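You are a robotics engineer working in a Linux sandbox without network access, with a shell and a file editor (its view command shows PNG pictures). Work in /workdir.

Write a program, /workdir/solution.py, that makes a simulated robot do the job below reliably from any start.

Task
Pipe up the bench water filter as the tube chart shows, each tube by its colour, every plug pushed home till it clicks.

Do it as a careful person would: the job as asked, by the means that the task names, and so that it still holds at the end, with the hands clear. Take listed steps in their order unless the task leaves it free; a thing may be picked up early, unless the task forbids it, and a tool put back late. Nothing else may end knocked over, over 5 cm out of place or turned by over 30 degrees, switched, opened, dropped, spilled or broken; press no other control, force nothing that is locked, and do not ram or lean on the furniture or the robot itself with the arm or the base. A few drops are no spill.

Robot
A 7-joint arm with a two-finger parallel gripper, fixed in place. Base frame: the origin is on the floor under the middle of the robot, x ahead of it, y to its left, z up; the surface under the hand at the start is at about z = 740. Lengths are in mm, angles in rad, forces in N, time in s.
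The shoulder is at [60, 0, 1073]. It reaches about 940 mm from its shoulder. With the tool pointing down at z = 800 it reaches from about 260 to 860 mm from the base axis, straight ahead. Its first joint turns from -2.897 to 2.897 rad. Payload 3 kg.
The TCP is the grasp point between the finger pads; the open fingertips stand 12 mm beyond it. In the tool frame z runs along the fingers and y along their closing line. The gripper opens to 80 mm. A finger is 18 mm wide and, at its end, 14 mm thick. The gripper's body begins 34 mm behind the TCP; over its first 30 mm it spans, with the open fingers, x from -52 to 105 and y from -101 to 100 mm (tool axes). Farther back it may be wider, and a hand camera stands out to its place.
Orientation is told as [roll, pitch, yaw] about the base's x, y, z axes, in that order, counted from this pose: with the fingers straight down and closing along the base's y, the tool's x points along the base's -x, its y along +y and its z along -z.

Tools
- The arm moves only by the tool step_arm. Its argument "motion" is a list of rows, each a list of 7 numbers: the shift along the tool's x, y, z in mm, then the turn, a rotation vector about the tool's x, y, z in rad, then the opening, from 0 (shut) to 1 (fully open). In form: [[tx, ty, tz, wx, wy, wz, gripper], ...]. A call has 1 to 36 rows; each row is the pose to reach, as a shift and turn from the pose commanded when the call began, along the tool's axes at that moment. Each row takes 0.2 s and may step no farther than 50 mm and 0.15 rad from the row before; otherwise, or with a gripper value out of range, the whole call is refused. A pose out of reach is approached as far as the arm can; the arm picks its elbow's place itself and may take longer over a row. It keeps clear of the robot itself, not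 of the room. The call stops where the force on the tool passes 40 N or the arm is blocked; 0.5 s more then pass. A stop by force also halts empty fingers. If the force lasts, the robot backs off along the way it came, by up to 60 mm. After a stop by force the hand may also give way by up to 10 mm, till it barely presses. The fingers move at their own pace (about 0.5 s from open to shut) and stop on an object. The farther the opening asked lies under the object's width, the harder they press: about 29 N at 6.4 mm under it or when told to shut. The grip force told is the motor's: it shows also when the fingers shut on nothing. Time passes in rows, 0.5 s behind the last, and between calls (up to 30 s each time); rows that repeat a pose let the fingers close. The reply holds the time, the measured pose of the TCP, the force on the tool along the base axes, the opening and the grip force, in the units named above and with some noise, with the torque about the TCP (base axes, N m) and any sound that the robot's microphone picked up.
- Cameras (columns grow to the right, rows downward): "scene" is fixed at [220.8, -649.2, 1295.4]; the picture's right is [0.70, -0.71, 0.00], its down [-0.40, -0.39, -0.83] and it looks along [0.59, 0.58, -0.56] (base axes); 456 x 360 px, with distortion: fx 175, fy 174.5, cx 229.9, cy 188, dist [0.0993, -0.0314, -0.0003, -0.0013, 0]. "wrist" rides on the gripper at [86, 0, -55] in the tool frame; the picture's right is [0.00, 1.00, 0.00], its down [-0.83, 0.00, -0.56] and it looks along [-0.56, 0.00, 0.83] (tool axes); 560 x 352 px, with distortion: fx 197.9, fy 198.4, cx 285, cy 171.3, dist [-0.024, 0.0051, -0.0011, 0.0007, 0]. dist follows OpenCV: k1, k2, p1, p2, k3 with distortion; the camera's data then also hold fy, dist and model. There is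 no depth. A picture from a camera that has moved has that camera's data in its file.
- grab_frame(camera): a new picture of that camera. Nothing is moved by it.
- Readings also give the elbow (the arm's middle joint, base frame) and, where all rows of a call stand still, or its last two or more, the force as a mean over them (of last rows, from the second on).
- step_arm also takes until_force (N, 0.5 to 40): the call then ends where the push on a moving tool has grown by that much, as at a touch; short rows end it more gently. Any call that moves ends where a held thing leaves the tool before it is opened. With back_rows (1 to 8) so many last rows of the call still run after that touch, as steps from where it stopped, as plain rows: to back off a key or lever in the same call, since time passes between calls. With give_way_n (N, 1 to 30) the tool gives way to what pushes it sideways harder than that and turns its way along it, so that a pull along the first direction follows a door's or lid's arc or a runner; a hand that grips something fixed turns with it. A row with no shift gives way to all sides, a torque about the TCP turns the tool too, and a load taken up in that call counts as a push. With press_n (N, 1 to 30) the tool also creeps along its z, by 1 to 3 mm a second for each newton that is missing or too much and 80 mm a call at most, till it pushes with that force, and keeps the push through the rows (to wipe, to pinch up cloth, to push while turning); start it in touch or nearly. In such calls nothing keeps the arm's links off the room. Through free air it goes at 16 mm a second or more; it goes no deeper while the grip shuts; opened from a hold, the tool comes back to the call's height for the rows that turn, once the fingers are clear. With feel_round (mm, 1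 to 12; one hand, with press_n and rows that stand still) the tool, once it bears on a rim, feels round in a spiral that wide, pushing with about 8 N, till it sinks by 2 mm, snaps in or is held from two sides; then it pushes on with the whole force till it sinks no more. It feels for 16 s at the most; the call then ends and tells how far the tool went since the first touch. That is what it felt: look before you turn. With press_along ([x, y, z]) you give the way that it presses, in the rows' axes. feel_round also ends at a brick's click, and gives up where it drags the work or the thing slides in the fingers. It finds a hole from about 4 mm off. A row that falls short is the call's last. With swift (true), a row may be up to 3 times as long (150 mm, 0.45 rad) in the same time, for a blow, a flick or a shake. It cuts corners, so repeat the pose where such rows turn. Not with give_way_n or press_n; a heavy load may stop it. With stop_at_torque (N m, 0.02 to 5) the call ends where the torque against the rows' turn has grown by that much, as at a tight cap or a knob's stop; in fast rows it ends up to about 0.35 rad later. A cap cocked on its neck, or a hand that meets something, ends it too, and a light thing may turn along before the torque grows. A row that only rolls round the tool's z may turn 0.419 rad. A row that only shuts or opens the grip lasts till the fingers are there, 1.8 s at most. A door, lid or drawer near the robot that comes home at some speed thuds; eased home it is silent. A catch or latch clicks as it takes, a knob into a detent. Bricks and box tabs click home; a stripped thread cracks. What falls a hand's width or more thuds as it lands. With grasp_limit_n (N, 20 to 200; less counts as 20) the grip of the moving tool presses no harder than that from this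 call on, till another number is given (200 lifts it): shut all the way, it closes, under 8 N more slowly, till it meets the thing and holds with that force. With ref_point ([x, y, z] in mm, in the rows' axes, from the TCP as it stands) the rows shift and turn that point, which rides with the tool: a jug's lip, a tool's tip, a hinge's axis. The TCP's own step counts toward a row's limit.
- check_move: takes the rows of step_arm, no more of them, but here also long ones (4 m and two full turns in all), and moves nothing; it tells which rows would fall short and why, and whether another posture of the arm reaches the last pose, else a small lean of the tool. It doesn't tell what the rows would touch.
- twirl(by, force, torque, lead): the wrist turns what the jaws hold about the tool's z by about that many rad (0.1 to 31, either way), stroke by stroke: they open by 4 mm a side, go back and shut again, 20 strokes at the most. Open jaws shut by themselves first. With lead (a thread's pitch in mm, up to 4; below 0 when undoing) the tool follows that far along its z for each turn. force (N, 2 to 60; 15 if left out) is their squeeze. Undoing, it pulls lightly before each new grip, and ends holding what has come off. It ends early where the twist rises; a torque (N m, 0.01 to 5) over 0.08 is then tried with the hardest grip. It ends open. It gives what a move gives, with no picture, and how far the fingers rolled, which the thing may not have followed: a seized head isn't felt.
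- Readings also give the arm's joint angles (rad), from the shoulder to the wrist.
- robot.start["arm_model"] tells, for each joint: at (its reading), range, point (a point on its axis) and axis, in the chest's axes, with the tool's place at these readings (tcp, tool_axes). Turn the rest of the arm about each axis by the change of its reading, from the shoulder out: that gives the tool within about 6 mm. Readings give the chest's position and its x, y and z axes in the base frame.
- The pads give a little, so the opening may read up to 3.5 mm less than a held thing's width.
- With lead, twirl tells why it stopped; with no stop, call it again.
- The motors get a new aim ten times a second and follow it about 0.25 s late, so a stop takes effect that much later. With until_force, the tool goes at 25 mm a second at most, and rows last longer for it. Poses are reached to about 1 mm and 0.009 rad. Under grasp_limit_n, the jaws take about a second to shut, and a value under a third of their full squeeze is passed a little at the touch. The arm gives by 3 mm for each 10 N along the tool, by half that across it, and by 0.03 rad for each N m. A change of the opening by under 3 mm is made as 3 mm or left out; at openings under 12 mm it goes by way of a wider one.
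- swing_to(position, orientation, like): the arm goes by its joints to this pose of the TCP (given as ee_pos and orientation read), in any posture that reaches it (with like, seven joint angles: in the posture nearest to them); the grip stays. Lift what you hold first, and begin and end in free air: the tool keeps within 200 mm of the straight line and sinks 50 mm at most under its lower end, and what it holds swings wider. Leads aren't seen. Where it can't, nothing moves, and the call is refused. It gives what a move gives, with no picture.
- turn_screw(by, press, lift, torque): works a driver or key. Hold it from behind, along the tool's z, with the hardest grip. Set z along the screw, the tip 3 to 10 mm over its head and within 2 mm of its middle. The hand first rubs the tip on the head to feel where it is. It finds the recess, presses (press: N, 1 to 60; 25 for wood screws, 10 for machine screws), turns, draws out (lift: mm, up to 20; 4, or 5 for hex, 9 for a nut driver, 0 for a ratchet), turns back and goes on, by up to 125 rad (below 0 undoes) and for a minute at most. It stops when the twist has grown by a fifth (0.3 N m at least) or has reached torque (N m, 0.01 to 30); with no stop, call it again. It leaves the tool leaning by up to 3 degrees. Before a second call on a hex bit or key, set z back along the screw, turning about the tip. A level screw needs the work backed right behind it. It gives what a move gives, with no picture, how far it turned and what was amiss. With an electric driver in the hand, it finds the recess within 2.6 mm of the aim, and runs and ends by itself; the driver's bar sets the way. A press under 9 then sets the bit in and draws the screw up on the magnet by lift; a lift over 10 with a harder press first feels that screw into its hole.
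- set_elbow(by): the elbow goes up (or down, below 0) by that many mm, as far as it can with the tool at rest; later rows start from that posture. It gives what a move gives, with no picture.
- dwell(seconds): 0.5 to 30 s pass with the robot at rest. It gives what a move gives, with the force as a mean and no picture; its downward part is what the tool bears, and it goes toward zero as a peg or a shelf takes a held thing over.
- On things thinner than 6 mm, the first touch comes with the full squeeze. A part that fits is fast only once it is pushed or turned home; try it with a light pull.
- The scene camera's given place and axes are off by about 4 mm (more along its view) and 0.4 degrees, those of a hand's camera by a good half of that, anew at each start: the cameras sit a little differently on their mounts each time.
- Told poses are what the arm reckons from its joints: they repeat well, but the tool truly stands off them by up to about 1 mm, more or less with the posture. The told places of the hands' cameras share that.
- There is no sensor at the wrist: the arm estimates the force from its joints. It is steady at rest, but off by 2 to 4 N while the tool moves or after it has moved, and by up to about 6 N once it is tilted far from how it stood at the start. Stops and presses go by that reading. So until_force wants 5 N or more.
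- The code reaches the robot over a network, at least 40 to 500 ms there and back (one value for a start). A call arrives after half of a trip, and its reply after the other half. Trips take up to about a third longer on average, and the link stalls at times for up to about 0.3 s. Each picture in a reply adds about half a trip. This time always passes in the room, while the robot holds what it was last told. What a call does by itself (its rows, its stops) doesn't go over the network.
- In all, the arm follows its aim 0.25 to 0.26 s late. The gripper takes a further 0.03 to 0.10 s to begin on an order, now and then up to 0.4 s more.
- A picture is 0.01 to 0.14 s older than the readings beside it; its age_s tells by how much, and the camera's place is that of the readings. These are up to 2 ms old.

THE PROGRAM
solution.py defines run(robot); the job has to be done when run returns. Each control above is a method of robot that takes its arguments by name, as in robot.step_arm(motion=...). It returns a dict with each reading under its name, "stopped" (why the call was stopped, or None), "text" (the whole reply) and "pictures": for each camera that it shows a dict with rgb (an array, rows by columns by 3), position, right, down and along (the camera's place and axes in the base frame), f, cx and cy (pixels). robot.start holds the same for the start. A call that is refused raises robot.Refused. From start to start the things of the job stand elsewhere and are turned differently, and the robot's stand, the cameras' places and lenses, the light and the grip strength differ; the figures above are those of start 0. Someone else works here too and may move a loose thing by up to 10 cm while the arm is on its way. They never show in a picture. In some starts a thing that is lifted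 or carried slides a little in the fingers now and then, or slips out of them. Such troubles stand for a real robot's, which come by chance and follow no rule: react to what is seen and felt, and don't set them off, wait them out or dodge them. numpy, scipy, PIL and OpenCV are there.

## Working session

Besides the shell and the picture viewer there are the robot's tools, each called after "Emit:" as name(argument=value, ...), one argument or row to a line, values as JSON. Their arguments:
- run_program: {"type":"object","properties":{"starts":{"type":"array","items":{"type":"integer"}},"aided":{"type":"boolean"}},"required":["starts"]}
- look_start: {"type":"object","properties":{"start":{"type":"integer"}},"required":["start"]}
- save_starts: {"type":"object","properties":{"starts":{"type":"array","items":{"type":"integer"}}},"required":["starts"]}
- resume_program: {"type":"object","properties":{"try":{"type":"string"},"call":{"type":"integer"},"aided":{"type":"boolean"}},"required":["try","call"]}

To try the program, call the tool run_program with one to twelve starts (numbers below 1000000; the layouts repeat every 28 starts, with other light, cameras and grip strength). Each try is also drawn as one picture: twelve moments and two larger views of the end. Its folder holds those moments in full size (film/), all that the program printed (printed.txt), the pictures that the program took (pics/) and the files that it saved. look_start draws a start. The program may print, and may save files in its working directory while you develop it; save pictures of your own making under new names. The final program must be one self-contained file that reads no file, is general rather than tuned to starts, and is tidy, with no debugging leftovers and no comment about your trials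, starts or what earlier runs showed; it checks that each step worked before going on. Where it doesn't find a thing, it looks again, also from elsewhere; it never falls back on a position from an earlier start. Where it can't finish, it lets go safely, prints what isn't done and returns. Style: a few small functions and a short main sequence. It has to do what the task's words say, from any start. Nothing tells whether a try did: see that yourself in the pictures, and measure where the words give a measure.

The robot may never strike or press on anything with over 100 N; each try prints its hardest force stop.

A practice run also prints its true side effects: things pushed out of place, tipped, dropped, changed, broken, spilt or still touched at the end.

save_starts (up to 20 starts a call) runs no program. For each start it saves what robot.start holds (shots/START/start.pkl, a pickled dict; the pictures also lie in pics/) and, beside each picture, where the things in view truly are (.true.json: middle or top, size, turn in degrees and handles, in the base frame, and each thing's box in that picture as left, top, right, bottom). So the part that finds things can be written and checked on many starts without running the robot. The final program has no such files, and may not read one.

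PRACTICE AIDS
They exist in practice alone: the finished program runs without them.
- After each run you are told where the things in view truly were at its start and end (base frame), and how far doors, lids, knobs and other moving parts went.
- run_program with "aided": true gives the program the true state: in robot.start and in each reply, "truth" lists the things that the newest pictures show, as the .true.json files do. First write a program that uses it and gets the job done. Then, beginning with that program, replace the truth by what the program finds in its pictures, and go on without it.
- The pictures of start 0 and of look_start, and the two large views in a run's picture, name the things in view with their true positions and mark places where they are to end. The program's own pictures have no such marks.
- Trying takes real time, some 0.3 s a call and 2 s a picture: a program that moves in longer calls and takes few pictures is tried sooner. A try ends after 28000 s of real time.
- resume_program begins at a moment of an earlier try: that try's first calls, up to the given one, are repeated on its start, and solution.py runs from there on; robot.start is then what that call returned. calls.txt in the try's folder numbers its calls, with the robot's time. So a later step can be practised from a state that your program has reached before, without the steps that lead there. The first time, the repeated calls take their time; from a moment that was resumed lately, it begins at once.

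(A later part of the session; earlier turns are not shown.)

```bash
cd /workdir && wc -l src/*.py && cat src/plan.py
```

```text
  291 src/act.py
   82 src/bench.py
   77 src/dev.py
   29 src/exp1.py
  239 src/plan.py
  221 src/see.py
  939 total


FINGERS_DOWN = np.diag([-1.0, 1.0, -1.0])
GRIP_OFFSET = np.array([6.0, 0.0, 7.0])
TILT = 0.26
BERTH_X, CLEAR_X = -135.0, -180.0
SHIFT_Z, DRAG_Z = 110.0, 32.0


class Setback(Exception):
    """A step did not work out; the bench has to be looked at anew."""


def hand_axes(yaw, tilt):
    """The tool's axes with the fingers down, leaning forward by tilt."""
    return Rotation.from_euler("xyz", [0, -tilt, yaw]).as_matrix() @ FINGERS_DOWN


def block(xs, ys, zs):
    return np.stack(np.meshgrid(xs, ys, zs), -1).reshape(-1, 3)


HAND = np.vstack([block([-9, 9], np.arange(-30, 31, 10), [12]), block([-9, 9], np.arange(-45, 46, 10), [-15]),
                  block([-20, 0, 20], np.arange(-100, 101, 10), [-34, -50, -65]),
                  block([-52, -36], [-15, 0, 15], [-45, -65]), block([60, 80, 105], [-30, -10, 10, 30], [-40, -65])])


def clearance(position, axes, filled):
    """The gap between the hand and the filter, the chart and the plugs in their ports."""
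    boxes = [((0, -230, -50), (200, 230, 81)), ((215, -300, -50), (500, 300, 290))]
    boxes += [((-31, PORT_Y[k] - 8, -50), (0, PORT_Y[k] + 8, PORT_Z + 8)) for k in filled]
    low, high = np.array(boxes).transpose(1, 0, 2)
    spots = (position + HAND @ axes.T)[:, None]
    return np.maximum(low - spots, spots - high).max(2).min()


def clutter(views, colour, spots):
    """How surely something lies at each spot: a tube of one other colour shows there in all views."""
    shown = np.array([[view.sample(view.maps[name], spots) for name in HUES] for view in views])
    anything = np.nan_to_num(shown.max(1), nan=1.0).min(0)
    other = np.nan_to_num(shown[:, [name != colour for name in HUES]], nan=0.5).mean(0).max(0)
    return ramp(anything, 0.3, 0.7) * ramp(other, 0.5, 0.7)


def plan_grasp(views, colour, plug, filled):
    """The grasp (cost, position, axes, opening) that disturbs the least; None where the hand has no room."""
    level = turn_about_z(plug[3])
    position = plug[:3] + plug_axes(plug) @ GRIP_OFFSET
    position[2] = max(position[2] - 1, 15)
    tilts = [tilt for tilt in (TILT + np.clip(plug[4], -0.08, 0.08), 0.31, 0.36)
             if clearance(position, hand_axes(plug[3], tilt), filled) > 3]
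    if not tilts or abs(plug[3]) > 2 or plug[4] > 0.22:
        return None
    xs, ys, zs = np.arange(-10, 34, 2.0), np.arange(-40, 41, 2.0), np.arange(-13, 36, 2.0)
    spots = position + points(xs[:, None, None], ys[None, :, None], zs[None, None, :]) @ level.T
    taken = clutter(views, colour, spots)
    above = taken[:, abs(ys) < 6][..., zs > 0].max((1, 2)).mean()
    beside = taken[xs < 13].max(2).mean(0)
    options = []
    for opening, aside in (32, 0), (26, 0), (32, 4), (32, -4), (26, 2), (26, -2):
        under = beside[(abs(ys - aside) > opening / 2 - 1) & (abs(ys - aside) < opening / 2 + 16)].sum()
        between = beside[abs(ys - aside) <= opening / 2 - 1].sum()
        cost = 0.3 * under + 1.2 * between + 5 * above + 0.02 * (32 - opening) + 0.03 * abs(aside)
        options.append((cost, position + aside * level[:, 1], hand_axes(plug[3], tilts[0]), opening))
    return cheapest(options)


def cheapest(options):
    return min(options, key=lambda option: option[0])


def lay_out(chart):
    """(colour, ports in the order of plugging, berth) for the tubes, from the middle of the filter outwards.

    A tube is a spring: with its inner plug home, it lays the other one beyond the loops that are there already.
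    Its berth is the y at which its inner plug can wait without being in the way of the tubes before it.
    """
    pairs = [[port for port, name in enumerate(chart) if name == colour] for colour in HUES]
    taken, order = {1: -np.inf, -1: -np.inf}, []
    for pair in sorted(pairs, key=lambda pair: abs(PORT_Y[pair].mean())):
        side = 1 if PORT_Y[pair].mean() > 0 else -1
        ports = pair[::-side]
        inner, outer = side * PORT_Y[ports]
        berth = max(taken[side] + 60, inner + 55)
        taken = {side: max(berth + TUBE_SPAN, outer), -side: max(taken[-side], -inner)}
        order.append((chart[pair[0]], ports, side * berth))
    return order


class Tube:
    """What the views show of one tube: its loose plugs, the inner one first, and its course from a loose end on."""

    def __init__(self, views, colour, ports, berth, filled):
        self.colour, self.ports, self.berth = colour, ports, berth
        self.side = np.sign(PORT_Y[ports[1]] - PORT_Y[ports[0]])
        self.free = [port for port in ports if port not in filled]
        self.whole = len(self.free) == 2
        found = find_plugs(views, colour) if self.free else []
        self.plugs = [plug for plug, sure in found if sure][:len(self.free)]
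        left = turn_about_z(np.angle(sum(np.exp(1j * plug[3]) for plug in self.plugs)))[:, 1]
        self.plugs.sort(key=lambda plug: self.side * plug[:3] @ left)
        starts = self.plugs + [home_pose(port) for port in ports if port in filled] + [plug for plug, _ in found]
        self.path = trace_tube(views, colour, starts[0]) if starts else None
        if not self.plugs and not self.whole:
            self.path = self.path[::-1] + (0, 0, 0, np.pi)

    def outline(self):
        """Spots (x, y) along the tube and its plugs."""
        ends = [self.path[k, :2] + reach * turn_about_z(self.path[k, 3])[:2, 0]
                for k, sign in ((0, 1), (-1, -1)) for reach in sign * np.array([12, 24, 36])]
        return np.vstack([self.path[:, :2], ends])

    def distance(self, spot):
        return np.linalg.norm(self.outline() - spot[:2], axis=1).min()

    def reaches_into(self, ys, front):
        """Whether some part lies ahead of x = front and between, or close to, these two y."""
        x, y = self.outline().T
        return ((x > front) & (y > min(ys) - 30) & (y < max(ys) + 30)).any()

    def encloses(self, spot):
        """Whether the tube is piped up and its loop lies round or over a spot."""
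        loop = np.vstack([[0, self.path[0, 1]], self.path[:, :2], [0, self.path[-1, 1]]]).astype(np.float32)
        return not self.free and cv2.pointPolygonTest(loop, (float(spot[0]), float(spot[1])), True) > -10


class Planner:
    """Keeps the state of the job and decides, from the latest views, what to do next."""

    def __init__(self, chart):
        self.chart, self.order = chart, lay_out(chart)
        self.filled, self.misses, self.moves = set(), [], Counter()
        self.views, self.tubes = [], []

    def update(self, views):
        self.views = views
        gaps = {port: plug_in_port(views, self.chart[port], port) for port in self.filled}
        self.filled = {port for port, gap in gaps.items() if gap is not None and gap < 5}
        self.tubes = [Tube(views, *entry, self.filled) for entry in self.order]

    def others(self, tube):
        return [other for other in self.tubes if other is not tube and other.path is not None]

    def missed(self, spot):
        return sum(np.linalg.norm(spot[:2] - miss[:2]) < 10 for miss in self.misses)

    def buried(self, plug):
        return any(tube.encloses(plug[:3] + PLUG_SHOULDER * turn_about_z(plug[3])[:, 0]) for tube in self.tubes)

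    def lies_on(self, upper, lower):
        """Whether one tube crosses over another: its colour breaks the other's course."""
        def hides(front, back):
            spots = np.linspace(back.path[:-1, :3], back.path[1:, :3], 4)
            shown = np.array([view.sample(view.maps[front.colour], spots) for view in self.views])
            return (np.nansum(shown, 0) / np.maximum(np.isfinite(shown).sum(0), 2)).max()

        return hides(upper, lower) > max(0.2, hides(lower, upper))

    def plug_to_take(self, tube):
        """The tube's next plug, if it is free to be taken and its partner will come to lie in the open."""
        if len(tube.plugs) < len(tube.free):
            return None
        plug, partner = tube.plugs[0], tube.plugs[-1]
        if tube.whole:
            aside = tube.side * (partner[1] - PORT_Y[tube.ports[0]])
            badly_placed = aside < 125 or aside - partner[0] < 240 or abs(plug[3] + partner[3]) > 1.8
            if self.buried(plug) or self.buried(partner) or (badly_placed and self.moves[tube.colour] < 2):
                return None
        elif self.buried(plug) and any(self.lies_on(other, tube) for other in self.others(tube) if not other.free):
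            return None
        grasp = plan_grasp(self.views, tube.colour, plug, self.filled)
        return plug if grasp and grasp[0] + 0.7 * self.missed(plug) < 1.2 + 0.2 * self.moves[tube.colour] else None

    def in_the_way(self, tube, ys, front):
        """The loose tube that has to be moved before this one is lifted and brought between two y; or None."""
        for other in self.others(tube):
            later = other.whole and self.tubes.index(other) > self.tubes.index(tube)
            if later and self.moves[other.colour] < 2 and (self.lies_on(other, tube) or other.reaches_into(ys, front)):
                if not self.lies_on(tube, other) or self.moves[tube.colour]:
                    return self.before_berthing(other)
        return None

    def before_berthing(self, tube):
        return self.in_the_way(tube, (tube.berth, tube.berth + tube.side * TUBE_SPAN), -np.inf) or tube

    def choose(self, tube):
        """(tube, plug): the plug to connect next, or None with a tube that has to be moved first."""
        if tube.path is None:
            raise Setback(f"the {tube.colour} tube is not in sight")
        plug = self.plug_to_take(tube)
        if tube.whole:
            other = self.in_the_way(tube, PORT_Y[tube.ports], CLEAR_X)
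            if other or plug is None:
                return other or self.before_berthing(tube), None
        elif plug is None:
            return self.in_the_way(tube, tube.path[[0, 5], 1], CLEAR_X) or tube, None
        return tube, plug

    def resting_place(self, tube):
        """A pose (x, y, yaw) for the tube's next plug at which it stays put; a little different each time."""
        change = (0, 1, -1)[self.moves[tube.colour] % 3]
        if tube.whole:
            return np.array([BERTH_X, tube.berth + 25 * change * tube.side, 0])
        side = np.sign(PORT_Y[tube.free[0]] - PORT_Y[tube.ports].mean())
        bend = np.array([-130, PORT_Y[tube.ports].sum() - PORT_Y[tube.free[0]] + 20 * side, 0])
        yaw = side * (0.9 + 0.2 * change)
        return bend + turn_about_z(yaw) @ (107, 90 * side, yaw)

    def hold_on_tube(self, tube, best, reach):
        """The index along the tube, within reach of the best, at which the hand takes it most freely, and its pose there."""
        shown = blend(self.views, [view.maps[tube.colour] for view in self.views], tube.colour, tube.path[:, :3], 0)
        options = []
        for k in range(max(best - reach, 2), best + reach + 1):
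            x, y, z, heading = tube.path[k]
            position = np.array([x, y, z + 2 if x < TABLE_EDGE_X - 35 else max(z + 4, 13.5)])
            gap = min([other.distance(position) for other in self.others(tube)] + [50])
            cost = 0.15 * abs(k - best) + 3 * ramp(gap, 35, 10) + self.missed(position)
            for tilt in 0, 0.25:
                axes = hand_axes(wrapped(heading, np.pi), tilt)
                if shown[k] > 0.5 and clearance(position, axes, self.filled) > 5:
                    options.append((cost + tilt, k, position, axes))
        if not options:
            raise Setback(f"the {tube.colour} tube cannot be taken")
        return cheapest(options)[1:]

    def plan_shift(self, tube):
        """Where to take a tube, where to lay that spot down, the turn between the two, and the height on the way."""
        path, rest = tube.path, self.resting_place(tube)
        if not tube.whole:
            k, position, axes = self.hold_on_tube(tube, 3, 10)
            goal = rest - 8 * (k + 1) * turn_about_z(rest[2])[:, 0]
            return position, axes, goal[:2], np.clip(wrapped(rest[2] - path[k, 3]), -1.2, 1.2), max(DRAG_Z, position[2])
        _, position, axes = self.hold_on_tube(tube, TUBE_STEPS // 2, 14)
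        middle = (path[0] + path[-1])[:3] / 2
        turn = np.clip(-np.arctan2(*(middle - path[TUBE_STEPS // 2, :3])[1::-1]), -1.3, 1.3)
        pinned = any(self.lies_on(other, tube) or other.encloses(middle) for other in self.others(tube) if not other.whole)
        rest = (CLEAR_X, rest[1] + 30 * tube.side) if pinned else rest[:2]
        goal = np.add(rest, (-8, tube.side * TUBE_SPAN / 2)) + (turn_about_z(turn) @ (position - middle))[:2]
        return position, axes, goal, turn, DRAG_Z if pinned else SHIFT_Z
```

```bash
cd /workdir && cat src/act.py src/dev.py
```

```text
TRAVEL_Z, CARRY_Z, CARRY_X, RUN_UP_X = 115.0, 70.0, -62.0, -140.0
SAG, NOSE_DOWN = 0.037, 0.023
ROUNDS = 36


class Arm:
    """The robot, moved and read in the filter's frame: x into its face, y to the left, z up from the table."""

    def __init__(self, robot):
        self.robot, self.reply = robot, robot.start
        self.bench, self.mount = np.zeros(4), np.zeros(6)
        self.opening, self.clicks = 80.0, 0
        self.aim = self.pose()

    def pose(self):
        back = turn_about_z(-self.bench[3])
        axes = Rotation.from_euler("xyz", self.reply["orientation"]).as_matrix() @ FINGERS_DOWN
        return back @ (self.reply["ee_pos"] - self.bench[:3]), back @ axes

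    def adopt(self, bench):
        turn = turn_about_z(self.bench[3] - bench[3])
        shift = turn_about_z(-bench[3]) @ (self.bench[:3] - bench[:3])
        self.bench, self.aim = bench, (turn @ self.aim[0] + shift, turn @ self.aim[1])

    def move(self, position=None, axes=None, opening=None, step=40, hold=0, **guards):
        """Go straight to a pose; tells whether the hand got there."""
        start, start_axes = self.aim
        position = start if position is None else np.array(position, float)
        axes = start_axes if axes is None else axes
        self.opening = self.opening if opening is None else opening
        way = np.r_[(position - start) @ start_axes, Rotation.from_matrix(start_axes.T @ axes).as_rotvec()]
        count = int(np.clip(np.ceil(max(np.linalg.norm(way[:3]) / step, np.linalg.norm(way[3:]) / 0.12)), 1, 36 - hold))
        rows = [[*(way * min(k / count, 1)).tolist(), self.opening / 80] for k in range(1, count + hold + 1)]
        self.reply = self.robot.step_arm(motion=rows, **{name: value for name, value in guards.items() if value})
        self.clicks += "snap" in str(self.reply.get("heard"))
        there = not self.reply["stopped"] and np.linalg.norm(self.pose()[0] - position) < 4
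        pressing = not self.reply["stopped"] and np.linalg.norm(self.reply["ft_force"]) > 10
        self.aim = (position, axes) if (there or pressing) and "press_n" not in guards else self.pose()
        return there

    def slide(self, x, **options):
        """Move along the ports' axis to this x."""
        return self.move([x, *self.aim[0][1:]], **options)

    def lift(self, z, **options):
        return self.move([*self.aim[0][:2], z], **options)

    def travel(self, position, axes, opening=None):
        """Go to a pose with the empty hand, keeping above the filter on the way."""
        if self.aim[0][2] < TRAVEL_Z - 5:
            self.lift(TRAVEL_Z, step=25)
        return self.move([*position[:2], max(position[2], TRAVEL_Z)], axes, opening, hold=1)

    def picture(self):
        return View(self.robot.grab_frame(camera="wrist")["pictures"]["wrist"])

    def look(self):
        return self.picture().placed(self.bench, self.mount)

    def picture_from(self, x, y, z, yaw, tilt):
        self.travel((x, y, z), hand_axes(yaw, tilt))
        return self.picture()


def locate_filter(arm):
    """Find the filter from high up, then measure it by its ports; the arm works in its frame from there on."""
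    ahead = np.clip(np.arctan2(arm.aim[0][1], arm.aim[0][0]), 0, 0.7)
    for bearing in ahead + np.array([0, 0.5, -0.5, 1.0, -1.0, 0.2]):
        arm.adopt(np.array([0, 0, TABLE_Z, bearing]))
        bench = rough_bench(arm.picture_from(350, 0, 400, 0, 0.3))
        if bench is None:
            continue
        arm.adopt(bench)
        pictures = [arm.picture_from(-230, 0, 190, 0, 0.45)]
        bench, mount, seen = fit_bench(pictures, bench, np.zeros(6), 20)
        if seen < 6:
            continue
        arm.adopt(bench)
        for pose in (-170, 170, 150, -0.7, 0.42), (-110, 90, 150, 0, 0.32), (-110, -90, 150, 0, 0.32), (-170, -170, 150, 0.7, 0.42):
            pictures.append(arm.picture_from(*pose))
        bench, arm.mount, seen = fit_bench(pictures, bench, mount, 6)
        if seen >= 16:
            return arm.adopt(bench)
    raise Setback("the filter was not found")


def learn_chart(arm):
    for pose in (-40, 0, 330, 0, 0.4), (0, 60, 330, 0, 0.45), (0, -60, 330, 0, 0.45), (-120, 0, 300, 0, 0.55):
        chart = read_chart(arm.picture_from(*pose))
        if chart:
            return chart
    raise Setback("the chart could not be read")


def survey(arm, aside):
    """Three views of the table in front of the filter, from the nearer side to the other."""
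    side = 1 if arm.aim[0][1] > 0 else -1
    poses = (-130, aside + 250 * side, 260, 0, -0.1), (-230, aside, 220, 0, 0.2), (-130, aside - 250 * side, 260, 0, -0.1)
    return [arm.picture_from(*pose).placed(arm.bench, arm.mount) for pose in poses]


def held_plug(arm, offset):
    """The pose of a plug that sits at offset (its place in the tool's axes, its pitch against the tool)."""
    position, axes = arm.pose()
    return np.r_[position + axes @ offset[:3], np.arctan2(-axes[0, 1], axes[1, 1]), offset[3] + np.arcsin(-axes[2, 0])]


def offset_in_hand(arm, plug):
    position, axes = arm.pose()
    return np.r_[(plug[:3] - position) @ axes, plug[4] - np.arcsin(-axes[2, 0])] * (1, 0, 1, 1)


def close_on(arm, position, axes, opening, widths):
    """Come down on a thing gently, shut the fingers and check by their gap that they hold it."""
    arm.move(position + 35 * UP, axes, opening, step=15)
    arm.move(position, step=5, until_force=6)
    if np.linalg.norm(arm.pose()[0] - position) > 6:
        raise Setback("something lies under the fingers")
    arm.move(opening=0, hold=3)
    if not widths[0] < arm.reply["width"] < widths[1]:
        raise Setback("the fingers did not get a clean hold")


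def pick(arm, planner, colour, plug):
    """Take the plug by its body, after a closer look, and tell how it sits in the hand."""
    _, position, axes, opening = plan_grasp(planner.views, colour, plug, planner.filled)
    if not (arm.travel(position, axes, opening) and arm.move(position + 50 * UP, step=20, hold=1)):
        raise Setback("the plug is out of reach")
    view = arm.look()
    closer, error = fit_plug([view], colour, plug, np.array([5, 5, 0.2, 0.2, 0.002]))
    if error > 0.12 or np.linalg.norm(closer[:3] - plug[:3]) > 8:
        raise Setback("the plug is not where it was seen")
    grasp = plan_grasp(planner.views + [view], colour, closer, planner.filled)
    if grasp is None:
        raise Setback("there is no room for the hand")
    close_on(arm, *grasp[1:], widths=(12, 19))
    return offset_in_hand(arm, closer)


def carry(arm, tube):
    """Lift the plug over the other tubes to its port. A first plug takes a run-up that keeps the second one in the open."""
    (x, y, _), port_y, level = arm.aim[0], PORT_Y[tube.free[0]], hand_axes(0, TILT)
    route = [(x, y, None)] + [(CARRY_X, y, None)] * int(x > CARRY_X) + [(RUN_UP_X, port_y, level)] * tube.whole
    for x, y, axes in route + [(CARRY_X, port_y, level)]:
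        if not arm.move((x, y, CARRY_Z), axes, step=20, until_force=None if tube.whole else 10):
            raise Setback("the plug slipped out or its tube is caught")


def seen_in_hand(arm, colour, offset):
    """Measure how the plug sits in the fingers now; its tube's weight has tipped it a little."""
    view, plug = arm.look(), held_plug(arm, offset)
    view.last_row, view.maps[colour] = 320, ramp(view.maps[colour], 0.03, 0.33)
    for _ in range(2):
        plug, error = fit_plug([view], colour, plug, np.array([0.2, 0.2, 4, 0.05, 0.15]))
    seen = offset_in_hand(arm, plug)
    if error > 0.2 or not -0.23 < seen[3] - offset[3] < 0.09 or not 12 < arm.reply["width"] < 19:
        raise Setback("the plug has slid in the fingers")
    return np.r_[seen[:3], max(seen[3], offset[3]) + SAG]


def push_from_behind(arm, port, gap):
    """Straddle the tube of a plug that stands short of home and push on the plug's back, harder each time, till it clicks."""
    clicks = arm.clicks
    arm.move((-47 - gap, PORT_Y[port], PORT_Z + 2), hand_axes(0, 0.1), step=5, until_force=8)
    arm.move(opening=8, hold=3)
    for step, force in (1, 30), (2, 36), (3, 38), (4, 38):
        arm.slide(-26, step=step, until_force=force)
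        if arm.clicks > clicks:
            return
        arm.slide(arm.pose()[0][0] - 4)
    raise Setback("the plug did not click")


def push_home(arm, offset, port):
    """Line the held plug up with the port, feel it in and push till it clicks."""
    tilt = np.clip(-offset[3] - NOSE_DOWN, 0.1, 0.45)
    axes, pitch, clicks = hand_axes(0, tilt), offset[3] + tilt, arm.clicks
    mouth = (0, PORT_Y[port], PORT_Z) - axes @ offset[:3] - PLUG_TIP * np.array([np.cos(pitch), 0, np.sin(pitch)])
    arm.move(mouth - (8, 0, 0), axes, step=10, until_force=8)
    arm.slide(mouth[0] + 9, step=2, until_force=8)
    if arm.pose()[0][0] < mouth[0] + 4:
        arm.move(hold=3, press_n=10, feel_round=5, press_along=axes[0].tolist())
    if arm.clicks == clicks and arm.pose()[0][0] > mouth[0] + 3:
        arm.move([mouth[0] + 22, *(arm.pose()[0] + UP)[1:]], step=1, until_force=25)
    if arm.clicks == clicks:
        depth = arm.pose()[0][0] - mouth[0]
        if depth < 8:
            raise Setback("the plug did not go in")
        arm.move(arm.pose()[0], opening=26, hold=2)
        push_from_behind(arm, port, 8)


def let_go(arm):
    """Ease off, open and rise. A tube that has caught on a finger is given slack till it drops off."""
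    arm.move(arm.pose()[0], opening=30, hold=2)
    for _ in range(5):
        if arm.lift(TRAVEL_Z, step=10, until_force=8):
            return
        pull = turn_about_z(-arm.bench[3]) @ arm.reply["ft_force"] * (1, 1, 0)
        x, y, z = arm.aim[0] + 25 * pull / (np.linalg.norm(pull) + 1)
        arm.move((min(x, CARRY_X), y, max(z - 15, CARRY_Z)), opening=55, step=10, until_force=8)


def put_down(arm, place):
    """Lay the plug in the fingers on the table at (x, y, yaw)."""
    arm.slide(min(arm.aim[0][0], CARRY_X), step=10, until_force=15)
    arm.lift(CARRY_Z, step=15, until_force=10)
    arm.move([*place[:2], CARRY_Z], hand_axes(place[2], TILT), step=15, until_force=10)
    arm.lift(17, step=5, until_force=6)


def connect(arm, planner, tube, plug):
    """Bring a plug home in its port. If that fails it is laid down in the open, to be taken anew."""
    planner.misses.append(plug)
    offset = pick(arm, planner, tube.colour, plug)
    planner.misses.pop()
    try:
        carry(arm, tube)
        push_home(arm, seen_in_hand(arm, tube.colour, offset), tube.free[0])
    except Setback:
        if arm.opening == 0 and arm.reply["width"] > 3:
            put_down(arm, planner.resting_place(tube))
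        raise


def shift(arm, planner, tube):
    """Take the tube itself and lay it in the open: lifted over loose tubes, or drawn out from under a loop."""
    position, axes, goal, turn, height = planner.plan_shift(tube)
    yaw = np.arctan2(-axes[0, 1], axes[1, 1])
    if abs(yaw + turn) > 2:
        axes = turn_about_z(np.pi) @ axes
    planner.misses.append(position)
    arm.travel(position, axes, 26)
    close_on(arm, position, axes, 26, widths=(2, 9))
    planner.moves[tube.colour] += 1
    route = [(*position[:2], axes), (min(position[0], goal[0]), position[1], axes), (*goal, turn_about_z(turn) @ axes)]
    arrived = all(arm.move((x, y, height), axes, step=15, until_force=10) for x, y, axes in route)
    if arm.reply["width"] > 2:
        arm.lift(14, step=10, until_force=6)
    if not arrived:
        raise Setback("the tube slipped out or is caught")


def next_step(arm, planner):
    """Connect the next plug, or clear the way for it."""
    tube = next(tube for tube in planner.tubes if tube.free)
    port = tube.free[0]
    gap = plug_in_port(planner.views, tube.colour, port)
    if gap is not None:
        arm.travel((-47 - gap, PORT_Y[port], PORT_Z), hand_axes(0, 0.1), 26)
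        push_from_behind(arm, port, gap)
    else:
        tube, plug = planner.choose(tube)
        if plug is None:
            return shift(arm, planner, tube)
        connect(arm, planner, tube, plug)
    planner.filled.add(port)
    planner.moves.clear()
    planner.misses.clear()


def pipe_up(arm, planner):
    """Look, do the next step and look again, till all plugs are seen to be home."""
    setbacks = 0
    for _ in range(ROUNDS):
        planner.update(survey(arm, (0, 50, -50)[setbacks % 3]))
        if len(planner.filled) == len(PORT_Y):
            return
        try:
            next_step(arm, planner)
            setbacks = 0
        except Setback as setback:
            print("Looking again:", setback)
            setbacks += 1
        if arm.aim[0][2] < TRAVEL_Z - 5:
            let_go(arm)


def run(robot):
    arm = Arm(robot)
    try:
        locate_filter(arm)
        planner = Planner(learn_chart(arm))
    except Setback as setback:
        print("Nothing is piped up:", setback)
        return
    pipe_up(arm, planner)
    missing = [f"{colour} (port {port + 1} from the left)" for port, colour in enumerate(planner.chart) if port not in planner.filled]
    print("Not home: " + ", ".join(missing) if missing else "All eight plugs have clicked home.")


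# ---- development logging
import pickle as _pk, time as _time
_LOG, _TXT = [], []
_state = {'n': 0}
np.set_printoptions(suppress=True, precision=2, linewidth=200)
def _say(*a):
    _TXT.append(' '.join(str(x) for x in a))
class _Spy:
    def __init__(s, r): s._r = r; s.start = r.start; s.Refused = r.Refused
    def __getattr__(s, name):
        f = getattr(s._r, name)
        def call(**kw):
            o = f(**kw); _state['n'] += 1
            if name == 'grab_frame':
                _state['pic'] = _state.get('pic', 0) + 1
                p = dict(o['pictures']['wrist']); p['rgb'] = cv2.imencode('.png', p['rgb'])[1]
                arm = _state.get('arm')
                _LOG.append(dict(n=_state['n'], pic=p, truth=o.get('truth'), pose=(o.get('ee_pos'), o.get('orientation')), bench=arm.bench.copy(), mount=arm.mount.copy()))
                _say('  #%d pic %d' % (_state['n'], len(_LOG) - 1))
            return o
        return call
_move = Arm.move
def _spy_move(s, position=None, axes=None, opening=None, step=40, hold=0, **g):
    _state['arm'] = s
    tgt = s.aim[0] if position is None else np.array(position, float)
    if s.opening == 0 and s.aim[0][2] > 100 and tgt[2] < 20: s.picture()
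    r = _move(s, position, axes, opening, step, hold, **g); o = s.reply
    if any(g.values()) or not r or s.opening == 0 or o.get('heard'):
        p, R = s.pose(); back = turn_about_z(-s.bench[3])
        _say('  #%d t%.0f' % (_state['n'], o['t']), 'to', tgt.round(1), 'at', p.round(1), 'F', (back @ o['ft_force']).round(1), 'w', o['width'], o['grip_force'], {k: v for k, v in g.items() if k != 'press_along'} or '', (o['stopped'] or '')[:75].replace('the force on the tool changed by as much as was asked; th', 'touch'), o.get('heard') or '', o.get('the tool went since the first touch') or '', '' if r or any(g.values()) else 'NOT '+o['text'][-200:].replace('\n',' '))
    return r
Arm.move = _spy_move
def _fmt(x):
    if isinstance(x, np.ndarray): return str(x.T.round(2)).replace('\n', '')
    if isinstance(x, (list, tuple)): return '(' + ', '.join(_fmt(y) for y in x) + ')'
    if isinstance(x, float): return '%.3f' % x
    return str(x)
def _wrap(name, show, owner=None):
    f = getattr(owner, name) if owner else globals()[name]
    def w(*a, **k):
        try: r = f(*a, **k)
        except Setback as e:
            _say('SETBACK in', name, e); raise
        t = show(a, r)
        if t: _say(name, t)
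        return r
    if owner: setattr(owner, name, w)
    else: globals()[name] = w
def _true_held(arm, colour):
    T = [t for t in _LOG[-1]['truth'] or [] if t['name'] == colour + ' tube plug']
    if not T: return ''
    out = []
    for t in T:
        yaw = np.radians(t['yaw'] + 90) - arm.bench[3]; pitch = np.radians(t['tilt'] - 90)
        p = np.r_[0, 0, 0, yaw, pitch]; p[:3] = (t['centre'] - arm.bench[:3]) @ turn_about_z(arm.bench[3]) - 17 * plug_axes(p)[:, 0]; out.append(p)
    return ' true ' + _fmt(min(out, key=lambda p: np.linalg.norm(p[:3] - arm.pose()[0])))
def _show_update(a, r):
    p = a[0]
    return 'filled %s pic %d ' % (sorted(p.filled), len(_LOG) - 2) + ' | '.join('%s%s %s' % (t.colour[0], '(under %s)' % ''.join(o.colour[0] for o in p.others(t) if p.lies_on(o, t)) if t.path is not None and any(p.lies_on(o, t) for o in p.others(t)) else '', ' '.join('(%.0f,%.0f,%.0f,%.1f%s)' % (*q[:4], ' B' * p.buried(q)) for q in t.plugs)) for t in p.tubes if t.free)
for _n, _s in dict(pick=lambda a, r: _fmt(r), seen_in_hand=lambda a, r: _fmt(held_plug(a[0], r)) + _true_held(a[0], a[1]),
        push_home=lambda a, r: 'ok', push_from_behind=lambda a, r: 'done', carry=lambda a, r: '', shift=lambda a, r: 'ok', learn_chart=lambda a, r: ''.join(c[0] for c in r), fit_bench=lambda a, r: _fmt(r),
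        plan_grasp=lambda a, r: '' if r and r[0] < 0.3 else '   %s %s ' % (a[1], a[2][:2].round()) + (_fmt((float(r[0]), r[1], r[3])) if r else 'None'),
        fit_plug=lambda a, r: ('   ' + _fmt(r)) if len(a[0]) == 1 else '').items():
    if _n in globals(): _wrap(_n, _s)
for _n, _s in dict(update=_show_update, choose=lambda a, r: r[0].colour + _fmt(r[1:]), plan_shift=lambda a, r: _fmt((r[0], r[2], float(r[3]), r[4]))).items():
    _wrap(_n, _s, Planner)
_print = print
def print(*a):
    if not str(a[0]).startswith('Looking'): _print(*a, '| setbacks', sum(l.startswith('Looking') for l in _TXT), 'shifts', sum(l.startswith('plan_shift') for l in _TXT), 'behind', sum(l.startswith('push_from') for l in _TXT))
    else: _say(*a)
_run = run
def run(robot):
    try: _run(_Spy(robot))
    finally:
        open('log.txt', 'w').write('\n'.join(_TXT) + '\n'); _pk.dump(_LOG, open('log.pkl', 'wb'))
```

```bash
cd /workdir && cat src/see.py src/bench.py; cat lg.py sv.py lp.py
```

```text
import copy
from collections import Counter

import cv2
import numpy as np
from scipy.optimize import least_squares
from scipy.spatial.transform import Rotation

UP = np.array([0.0, 0.0, 1.0])
TABLE_Z, TABLE_EDGE_X = 740.0, -260.0
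PORT_Y = np.array([200.0, 137, 83, 27, -27, -83, -137, -200])
PORT_Z = 40.0
PLUG_RADIUS = 8.0
PLUG_BODY = [(-7, 5.7), (0, 8.2), (23, 8.2)]
PLUG_TUBE = [(-41, 3.2), (-7, 3.2)]
PLUG_SHOULDER, PLUG_TIP = 23.0, 39.0
TUBE_STEPS, TUBE_SPAN = 38, 110.0
HUES = {"red": (1.08, 0.03), "yellow": (0.15, 1.2), "green": (-0.9, 0.5), "blue": (-0.58, -0.76)}


def ramp(value, low, high):
    return np.clip((value - low) / (high - low), 0, 1)


def points(x, y, z):
    return np.stack(np.broadcast_arrays(x, y, z), -1).astype(float)


def wrapped(angle, period=2 * np.pi):
    return (angle + period / 2) % period - period / 2


def turn_about_z(angle):
    return Rotation.from_euler("z", angle).as_matrix()


def colour_maps(rgb):
    """How fully each pixel shows each tube colour, from 0 to 1, whatever the light."""
    chroma = -np.diff(np.log(rgb.astype(np.float32) + 6), axis=2)
    plain = np.linalg.norm(chroma - (0.08, 0.22), axis=2) < 0.2
    chroma -= np.median(chroma[plain], axis=0)
    maps = {}
    for colour, (p, q) in HUES.items():
        along = chroma @ np.float32([p, q]) / (p * p + q * q)
        across = chroma @ np.float32([-q, p]) / (p * p + q * q)
        maps[colour] = ramp(along, 0.12, 0.75) * ramp(abs(across) / np.maximum(along, 0.1), 0.75, 0.4)
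    return maps


class View:
    """A wrist picture with the place of its camera."""

    def __init__(self, picture):
        self.rgb = picture["rgb"]
        self.maps = colour_maps(self.rgb)
        self.covers = {name: cv2.dilate(np.max([self.maps[other] for other in HUES if other != name], 0), np.ones((3, 3))) for name in HUES}
        self.grey = self.rgb.astype(np.float32).mean(2)
        self.white = np.log(self.rgb.min(2).astype(np.float32) + 6)
        self.position = np.array(picture["position"], float)
        self.axes = np.array([picture[name] for name in ("right", "down", "along")], float)
        self.focal = np.array([picture["f"], picture.get("fy", picture["f"])])
        self.centre = np.array([picture["cx"], picture["cy"]])
        self.dist = picture.get("dist", np.zeros(5))
        self.last_row = 222

    def placed(self, bench, mount):
        """The same picture in the frame bench = (x, y, z, yaw), with the camera's mounting error taken out."""
        view, axes = copy.copy(self), turn_about_z(bench[3])
        view.position = (self.position + mount[:3] @ self.axes - bench[:3]) @ axes
        view.axes = Rotation.from_rotvec(mount[3:]).as_matrix() @ self.axes @ axes
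        return view

    def project(self, spots):
        local = (spots - self.position) @ self.axes.T
        depth = np.maximum(local[..., 2], 0.4 * np.hypot(local[..., 0], local[..., 1]))
        x, y = local[..., 0] / depth, local[..., 1] / depth
        k1, k2, p1, p2, k3 = self.dist
        r2 = x * x + y * y
        radial = 1 + r2 * (k1 + r2 * (k2 + r2 * k3))
        bent = [x * radial + 2 * p1 * x * y + p2 * (r2 + 2 * x * x), y * radial + 2 * p2 * x * y + p1 * (r2 + 2 * y * y)]
        return np.stack(bent, -1) * self.focal + self.centre

    def sample(self, image, spots):
        """The image at these places; NaN where they are out of view or behind the hand."""
        pixels = self.project(spots).astype(np.float32).reshape(-1, spots.shape[-2], 2)
        seen = cv2.remap(image[:self.last_row], pixels, None, cv2.INTER_LINEAR, borderValue=np.nan)
        return seen.reshape(spots.shape[:-1])


def plug_axes(plug):
    """Columns: forward, left and up of a plug (x, y, z, yaw, pitch)."""
    return Rotation.from_euler("ZY", [plug[3], -plug[4]]).as_matrix()


def rings(profile):
    angles = np.linspace(0, 2 * np.pi, 12, endpoint=False)
    return np.vstack([points(s, r * np.cos(angles), r * np.sin(angles)) for s, r in profile])


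BODY, TUBE = rings(PLUG_BODY), rings(PLUG_TUBE)


def outline_distance(view, plug, part, pixels):
    """How far each pixel lies outside the outline of a convex part of the plug."""
    corners = view.project(plug[:3] + part @ plug_axes(plug).T)
    hull = corners[cv2.convexHull(corners.astype(np.float32), returnPoints=False)[:, 0]]
    edges = np.roll(hull, -1, 0) - hull
    normals = edges[:, ::-1] * (1, -1) / np.linalg.norm(edges, axis=1, keepdims=True)
    return (pixels @ normals.T - (hull * normals).sum(1)).max(1)


def fit_plug(views, colour, guess, spread):
    """Lay the plug's outline on its colour in all views. Gives its pose and the share of it that disagrees."""
    patches = []
    for view in views:
        middle = view.project(guess[:3])
        scale = view.focal[0] / ((guess[:3] - view.position) @ view.axes[2])
        reach = np.arange(-int(45 * scale), int(45 * scale) + 1)
        pixels = np.stack(np.meshgrid(reach, reach), -1).reshape(-1, 2) + middle.astype(int)
        pixels = pixels[((pixels >= 0) & (pixels < (view.rgb.shape[1], view.last_row))).all(1)]
        pixels = pixels[outline_distance(view, guess, BODY, pixels) < 7 * scale + 1]
        if len(pixels) > 30:
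            where = pixels[:, 1], pixels[:, 0]
            patches.append((view, pixels, view.maps[colour][where], ramp(view.covers[colour][where], 0.5, 0.1)))
    if not patches:
        return guess, 1.0

    def drawn(view, plug, pixels):
        gap = np.minimum(*[outline_distance(view, plug, part, pixels) for part in (BODY, TUBE)])
        return 0.5 - 0.5 * np.tanh(gap / 1.2)

    def misfit(plug):
        errors = [(drawn(view, plug, pixels) - seen) * weight for view, pixels, seen, weight in patches]
        change = np.r_[(plug - guess)[:3] @ turn_about_z(guess[3]), (plug - guess)[3:]]
        return np.concatenate(errors + [change / spread])

    fit = least_squares(misfit, guess, x_scale=[1, 1, 1, 0.07, 0.07], ftol=1e-3, max_nfev=20)
    area = sum((drawn(view, fit.x, pixels) * weight).sum() for view, pixels, _, weight in patches)
    return fit.x, 2 * fit.cost / (area + 1)


def plug_template(yaw, step):
    """Weights for a plan view: colour on the body and the tube, none round them, a pale stem ahead."""
    span = np.arange(-40, 40.1, step)
    s = span[:, None] * np.cos(yaw) + span[None, :] * np.sin(yaw)
    t = abs(-span[:, None] * np.sin(yaw) + span[None, :] * np.cos(yaw))

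    def band(s0, s1, t0, t1):
        weight = ramp(np.minimum(s - s0, s1 - s), -step / 2, step / 2) * ramp(np.minimum(t - t0, t1 - t), -step / 2, step / 2)
        return (weight / weight.sum()).astype(np.float32)

    colour = (band(0, 22, 3, 7) + band(-18, 22, -9, 3)) / 2 - (band(-2, 24, 10, 15) + band(26, 36, -9, 9) + band(-20, -8, 6, 12)) / 3
    return colour, band(27, 36, -9, 2) - band(27, 36, 5, 9)


def blend(views, images, colour, spots, unknown):
    """The mean of the images at these places, over the views in which no tube of another colour hides them."""
    total, weights = 0.1 * unknown, 0.1
    for view, image in zip(views, images):
        weight = np.nan_to_num(ramp(view.sample(view.covers[colour], spots), 0.6, 0.2))
        total, weights = total + weight * np.nan_to_num(view.sample(image, spots)), weights + weight
    return (total / weights).astype(np.float32)


def find_plugs(views, colour, step=2.0):
    """(pose, is it sure) for what looks like a plug of this colour on the table, the likeliest first."""
    xs, ys = np.arange(TABLE_EDGE_X - 30, 110, step), np.arange(-520, 520, step)
    spots = points(xs[:, None], ys[None, :], PLUG_RADIUS)
    shown = blend(views, [view.maps[colour] for view in views], colour, spots, 0.3)
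    white = blend(views, [view.white for view in views], colour, spots, np.median(views[0].white))
    yaws = np.radians(np.arange(-180, 180, 10))
    scores = []
    for yaw in yaws:
        body, stem = plug_template(yaw, step)
        scores.append(cv2.filter2D(shown, -1, body) + np.clip(cv2.filter2D(white, -1, stem), 0, 0.25))
    best, heading = np.max(scores, 0), np.argmax(scores, 0)
    found = []
    for _ in range(4):
        i, j = np.unravel_index(best.argmax(), best.shape)
        if best[i, j] < 0.45:
            break
        guess = np.r_[spots[i, j], yaws[heading[i, j]], 0]
        plug, error = fit_plug(views, colour, guess, np.array([5, 5, 2, 0.3, 0.1]))
        if plug[2] < PLUG_RADIUS + 1.2 and -0.05 < plug[4] < 0.1:
            plug[4] = 0
        in_port = plug[0] > -45 and abs(plug[1]) < 230 and plug[2] > 25
        if not in_port and all(np.linalg.norm(plug[:3] - other[:3]) > 14 for other, sure in found if sure):
            found.append((plug, error < 0.08 and best[i, j] > 0.65))
        best[np.linalg.norm(spots - spots[i, j], axis=2) < 12] = 0
    return found


def home_pose(port):
    return np.array([-PLUG_SHOULDER, PORT_Y[port], PORT_Z, 0, 0])


def plug_in_port(views, colour, port):
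    """How far the plug that stands in a port is short of home; None if the port shows none."""
    shown = blend(views, [view.maps[colour] for view in views], colour, points(np.arange(-30, -14), PORT_Y[port], PORT_Z), 0.5)
    if shown.mean() < 0.45:
        return None
    plug, _ = fit_plug(views, colour, home_pose(port), np.array([5, 1, 1, 0.03, 0.03]))
    return -PLUG_SHOULDER - plug[0]


def trace_tube(views, colour, plug, step=8.0, beam=150):
    """Follow the tube back from a plug; gives rows (x, y, z, heading towards the plug)."""
    images = [cv2.GaussianBlur(ramp(view.maps[colour], 0.05, 0.7), (0, 0), 1.3) for view in views]
    turns, climbs = (grid.ravel() for grid in np.meshgrid(np.radians([-24, -12, -5, 0, 5, 12, 24]), [-2.0, 0, 2.0]))
    paths, scores = np.r_[plug[:3] - 8 * plug_axes(plug)[:, 0], plug[3]][None, None], np.zeros(1)
    for _ in range(TUBE_STEPS):
        headings = paths[:, -1, 3:] + turns
        spots = paths[:, -1:, :3] + points(-step * np.cos(headings), -step * np.sin(headings), climbs)
        gains = blend(views, images, colour, spots, 0.25) - 0.8 * turns ** 2 - 0.01 * climbs ** 2
        gains -= (spots[..., 2] < 2) & (spots[..., 0] > TABLE_EDGE_X)
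        totals, ends = (scores[:, None] + gains).ravel(), np.dstack([spots, headings]).reshape(-1, 4)
        order = np.argsort(-totals)
        distinct = np.unique(np.round(ends[order] / (2, 2, 2, 0.15)), axis=0, return_index=True)[1]
        kept = order[np.sort(distinct)[:beam]]
        paths, scores = np.concatenate([paths[kept // len(turns)], ends[kept, None]], 1), totals[kept]
    return paths[0]


def rough_bench(view, step=5.0):
    """The filter's frame (x, y, z, yaw), roughly, from its blue, white and black cartridges; None if unseen."""
    xs, ys = np.arange(-200, 1100, step), np.arange(-900, 900, step)
    spots = points(xs[:, None], ys[None, :], TABLE_Z + 55)
    light = view.grey / np.percentile(view.grey[:view.last_row], 65)
    plain = ramp(np.ptp(view.rgb, axis=2) / (view.rgb.max(2) + 5.0), 0.34, 0.24)
    images = view.maps["blue"], plain * ramp(light, 0.62, 0.42), plain * ramp(light, 0.85, 1.15)
    layers = [np.nan_to_num(view.sample(image.astype(np.float32), spots)) for image in images]
    span = np.arange(-54, 55) * step
    best, bench = 0.6, None
    for yaw in np.radians(np.arange(-100, 101, 3)):
        x, y, _ = np.moveaxis(points(span[:, None], span[None, :], 0) @ turn_about_z(yaw), -1, 0)

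        def box(x0, x1, middle, half):
            inside = (x > x0) & (x < x1) & (abs(y - middle) < half)
            return inside / inside.sum()

        blue, black, white = (box(80, 185, middle, 20) for middle in (-110, 110, 0))
        kernels = (blue - box(10, 60, -110, 40) - box(80, 185, -50, 15) - box(80, 185, -170, 15),
                   black - box(20, 60, 110, 40) - (box(80, 140, 170, 15) + white) / 2,
                   0.65 * white + (box(25, 60, 0, 220) - box(-80, -40, 0, 220) - box(85, 140, 0, 130)) / 2)
        matches = [np.clip(cv2.filter2D(layer, -1, kernel, borderType=0), 0, 1) for layer, kernel in zip(layers, kernels)]
        score = np.cbrt(np.prod(matches, 0))
        i, j = np.unravel_index(score.argmax(), score.shape)
        if score[i, j] > best:
            best, bench = score[i, j], np.array([xs[i], ys[j], TABLE_Z, yaw])
    return bench


def find_ports(view, window):
    """(port's place, pixel) for each empty port that is seen within so many mm of where it is expected."""
    span = np.arange(-14, 14.1, 0.5)
    radius = np.hypot(span[:, None], span[None, :])
    template = cv2.GaussianBlur(np.select([radius < 3.6, radius < 9.5], [0.15, 0.55], 1).astype(np.float32), (0, 0), 2)
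    span = np.arange(-14 - window, 14.1 + window, 0.5)
    found = []
    for port in points(0, PORT_Y, PORT_Z):
        patch = view.sample(view.grey, port + points(0, span[:, None], span[None, :]))
        if np.isnan(patch).mean() > 0.2:
            continue
        match = cv2.matchTemplate(np.nan_to_num(patch, nan=np.nanmedian(patch)), template, cv2.TM_CCOEFF_NORMED)
        if match.max() > 0.8:
            peak = np.clip(match - (match.max() - 0.06), 0, None)
            y, z = (np.indices(peak.shape) * peak).sum((1, 2)) / peak.sum() * 0.5 - window
            found.append((port, view.project(port + (0, y, z))))
    return found


def fit_bench(pictures, bench, mount, window):
    """Fit the filter's frame and the camera's mounting error to the ports; also tells how many ports agree."""
    sightings = [(picture, *seen) for picture in pictures for seen in find_ports(picture.placed(bench, mount), window)]

    def misfit(x):
        errors = [(picture.placed(x[:4], x[4:]).project(port) - pixel) / 0.3 for picture, port, pixel in sightings]
        return np.concatenate(errors + [x[2:3] - TABLE_Z, x[4:7] / 2, x[7:] / 0.004])

    fit = least_squares(misfit, np.r_[bench, mount], loss="soft_l1", x_scale=[1, 1, 1, 0.003] + [1] * 3 + [0.003] * 3)
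    return fit.x[:4], fit.x[4:], int((np.hypot(*fit.fun[:-7].reshape(-1, 2).T) < 4).sum())


def read_chart(view):
    """The colour for each port from left to right, by lines scanned across the chart's eight leads; or None."""
    names = list(HUES)
    thin = np.array([cv2.morphologyEx(cv2.blur(view.maps[name], (2, 3)), cv2.MORPH_TOPHAT, np.ones((1, 13))) for name in names])
    labels = np.where(thin.max(0) > 0.17, thin.argmax(0), -1)
    columns = np.arange(labels.shape[1])[::-1]
    votes = Counter()
    for slope in np.arange(-0.3, 0.31, 0.03):
        for row in range(20, 300):
            rows = np.clip(row + slope * (columns - view.centre[0]), 0, labels.shape[0] - 1).astype(int)
            line = labels[rows, columns]
            starts = np.r_[0, np.flatnonzero(np.diff(line)) + 1]
            runs = np.c_[line[starts], starts, np.diff(np.r_[starts, len(line)])]
            runs = runs[(runs[:, 0] >= 0) & (runs[:, 2] >= 2)]
            for first in range(len(runs) - 7):
                leads, gaps = runs[first:first + 8, 0], np.diff(runs[first:first + 8, 1])
                if (np.bincount(leads, minlength=4) == 2).all() and gaps.max() < 2 * gaps.min():
                    votes[tuple(leads)] += 1
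    ranked = votes.most_common(2) + [((), 0)] * 2
    return [names[k] for k in ranked[0][0]] if ranked[0][1] >= 10 + 3 * ranked[1][1] else None
import sys,re
t=open('runs/%s/log.txt'%sys.argv[1]).read().split('\n'); a=int(sys.argv[2]); b=int(sys.argv[3]); r=-1
for l in t:
    if l.startswith('update'): r+=1
    if a<=r<b and not re.match(r'\s+#\d+ pic',l) and not l.startswith('fit_plug'):
        l=l.replace("{'until_force': ",'{u').replace('stopped in row ','ST').replace('the force on the tool changed by as much as was asked','touch')
        print(re.sub(r'\s+',' ',l).replace('[ ','[')[:int(sys.argv[4]) if len(sys.argv)>4 else 150])
import sys,os,re
ks=re.findall(r'update filled .* pic (\d+)',open('runs/%s/log.txt'%sys.argv[1]).read())
a=int(sys.argv[2]) if len(sys.argv)>2 else 0; b=int(sys.argv[3]) if len(sys.argv)>3 else a+16
print(ks); os.system('python lp.py %s 4 0.85 %s'%(sys.argv[1],' '.join(ks[a:b])))
import pickle,cv2,sys,glob,numpy as np
def load(run):
    L=pickle.load(open(glob.glob('runs/%s*/log.pkl'%run)[0] if not run.endswith('/') else run+'log.pkl','rb'))
    for e in L: e['pic']['rgb']=cv2.imdecode(e['pic']['rgb'],1)
    return L
if __name__=='__main__':
    L=load('runs/'+sys.argv[1]+'/'); cols=int(sys.argv[2]); sc=float(sys.argv[3]); T=[]
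    for k in sys.argv[4:]:
        im=cv2.resize(L[int(k)]['pic']['rgb'][:(230 if sc==0.85 else 352),:,::-1],None,fx=sc,fy=sc,interpolation=cv2.INTER_CUBIC if sc>1 else cv2.INTER_AREA)
        T.append(cv2.putText(im.copy(),k,(4,18),0,.6,(255,255,255),2))
    while len(T)%cols: T.append(T[0]*0)
    cv2.imwrite('tmp/m.png',np.vstack([np.hstack(T[i:i+cols]) for i in range(0,len(T),cols)]))
```

```bash
cd /workdir && cat build.sh && sh build.sh && wc -l solution.py && python -c "import solution"
```

```text
cd /workdir; cat src/see.py src/bench.py src/plan.py src/act.py ${1-src/dev.py} > solution.py; python -m pyflakes solution.py 2>/dev/null; python -c "import solution"
910 solution.py
```

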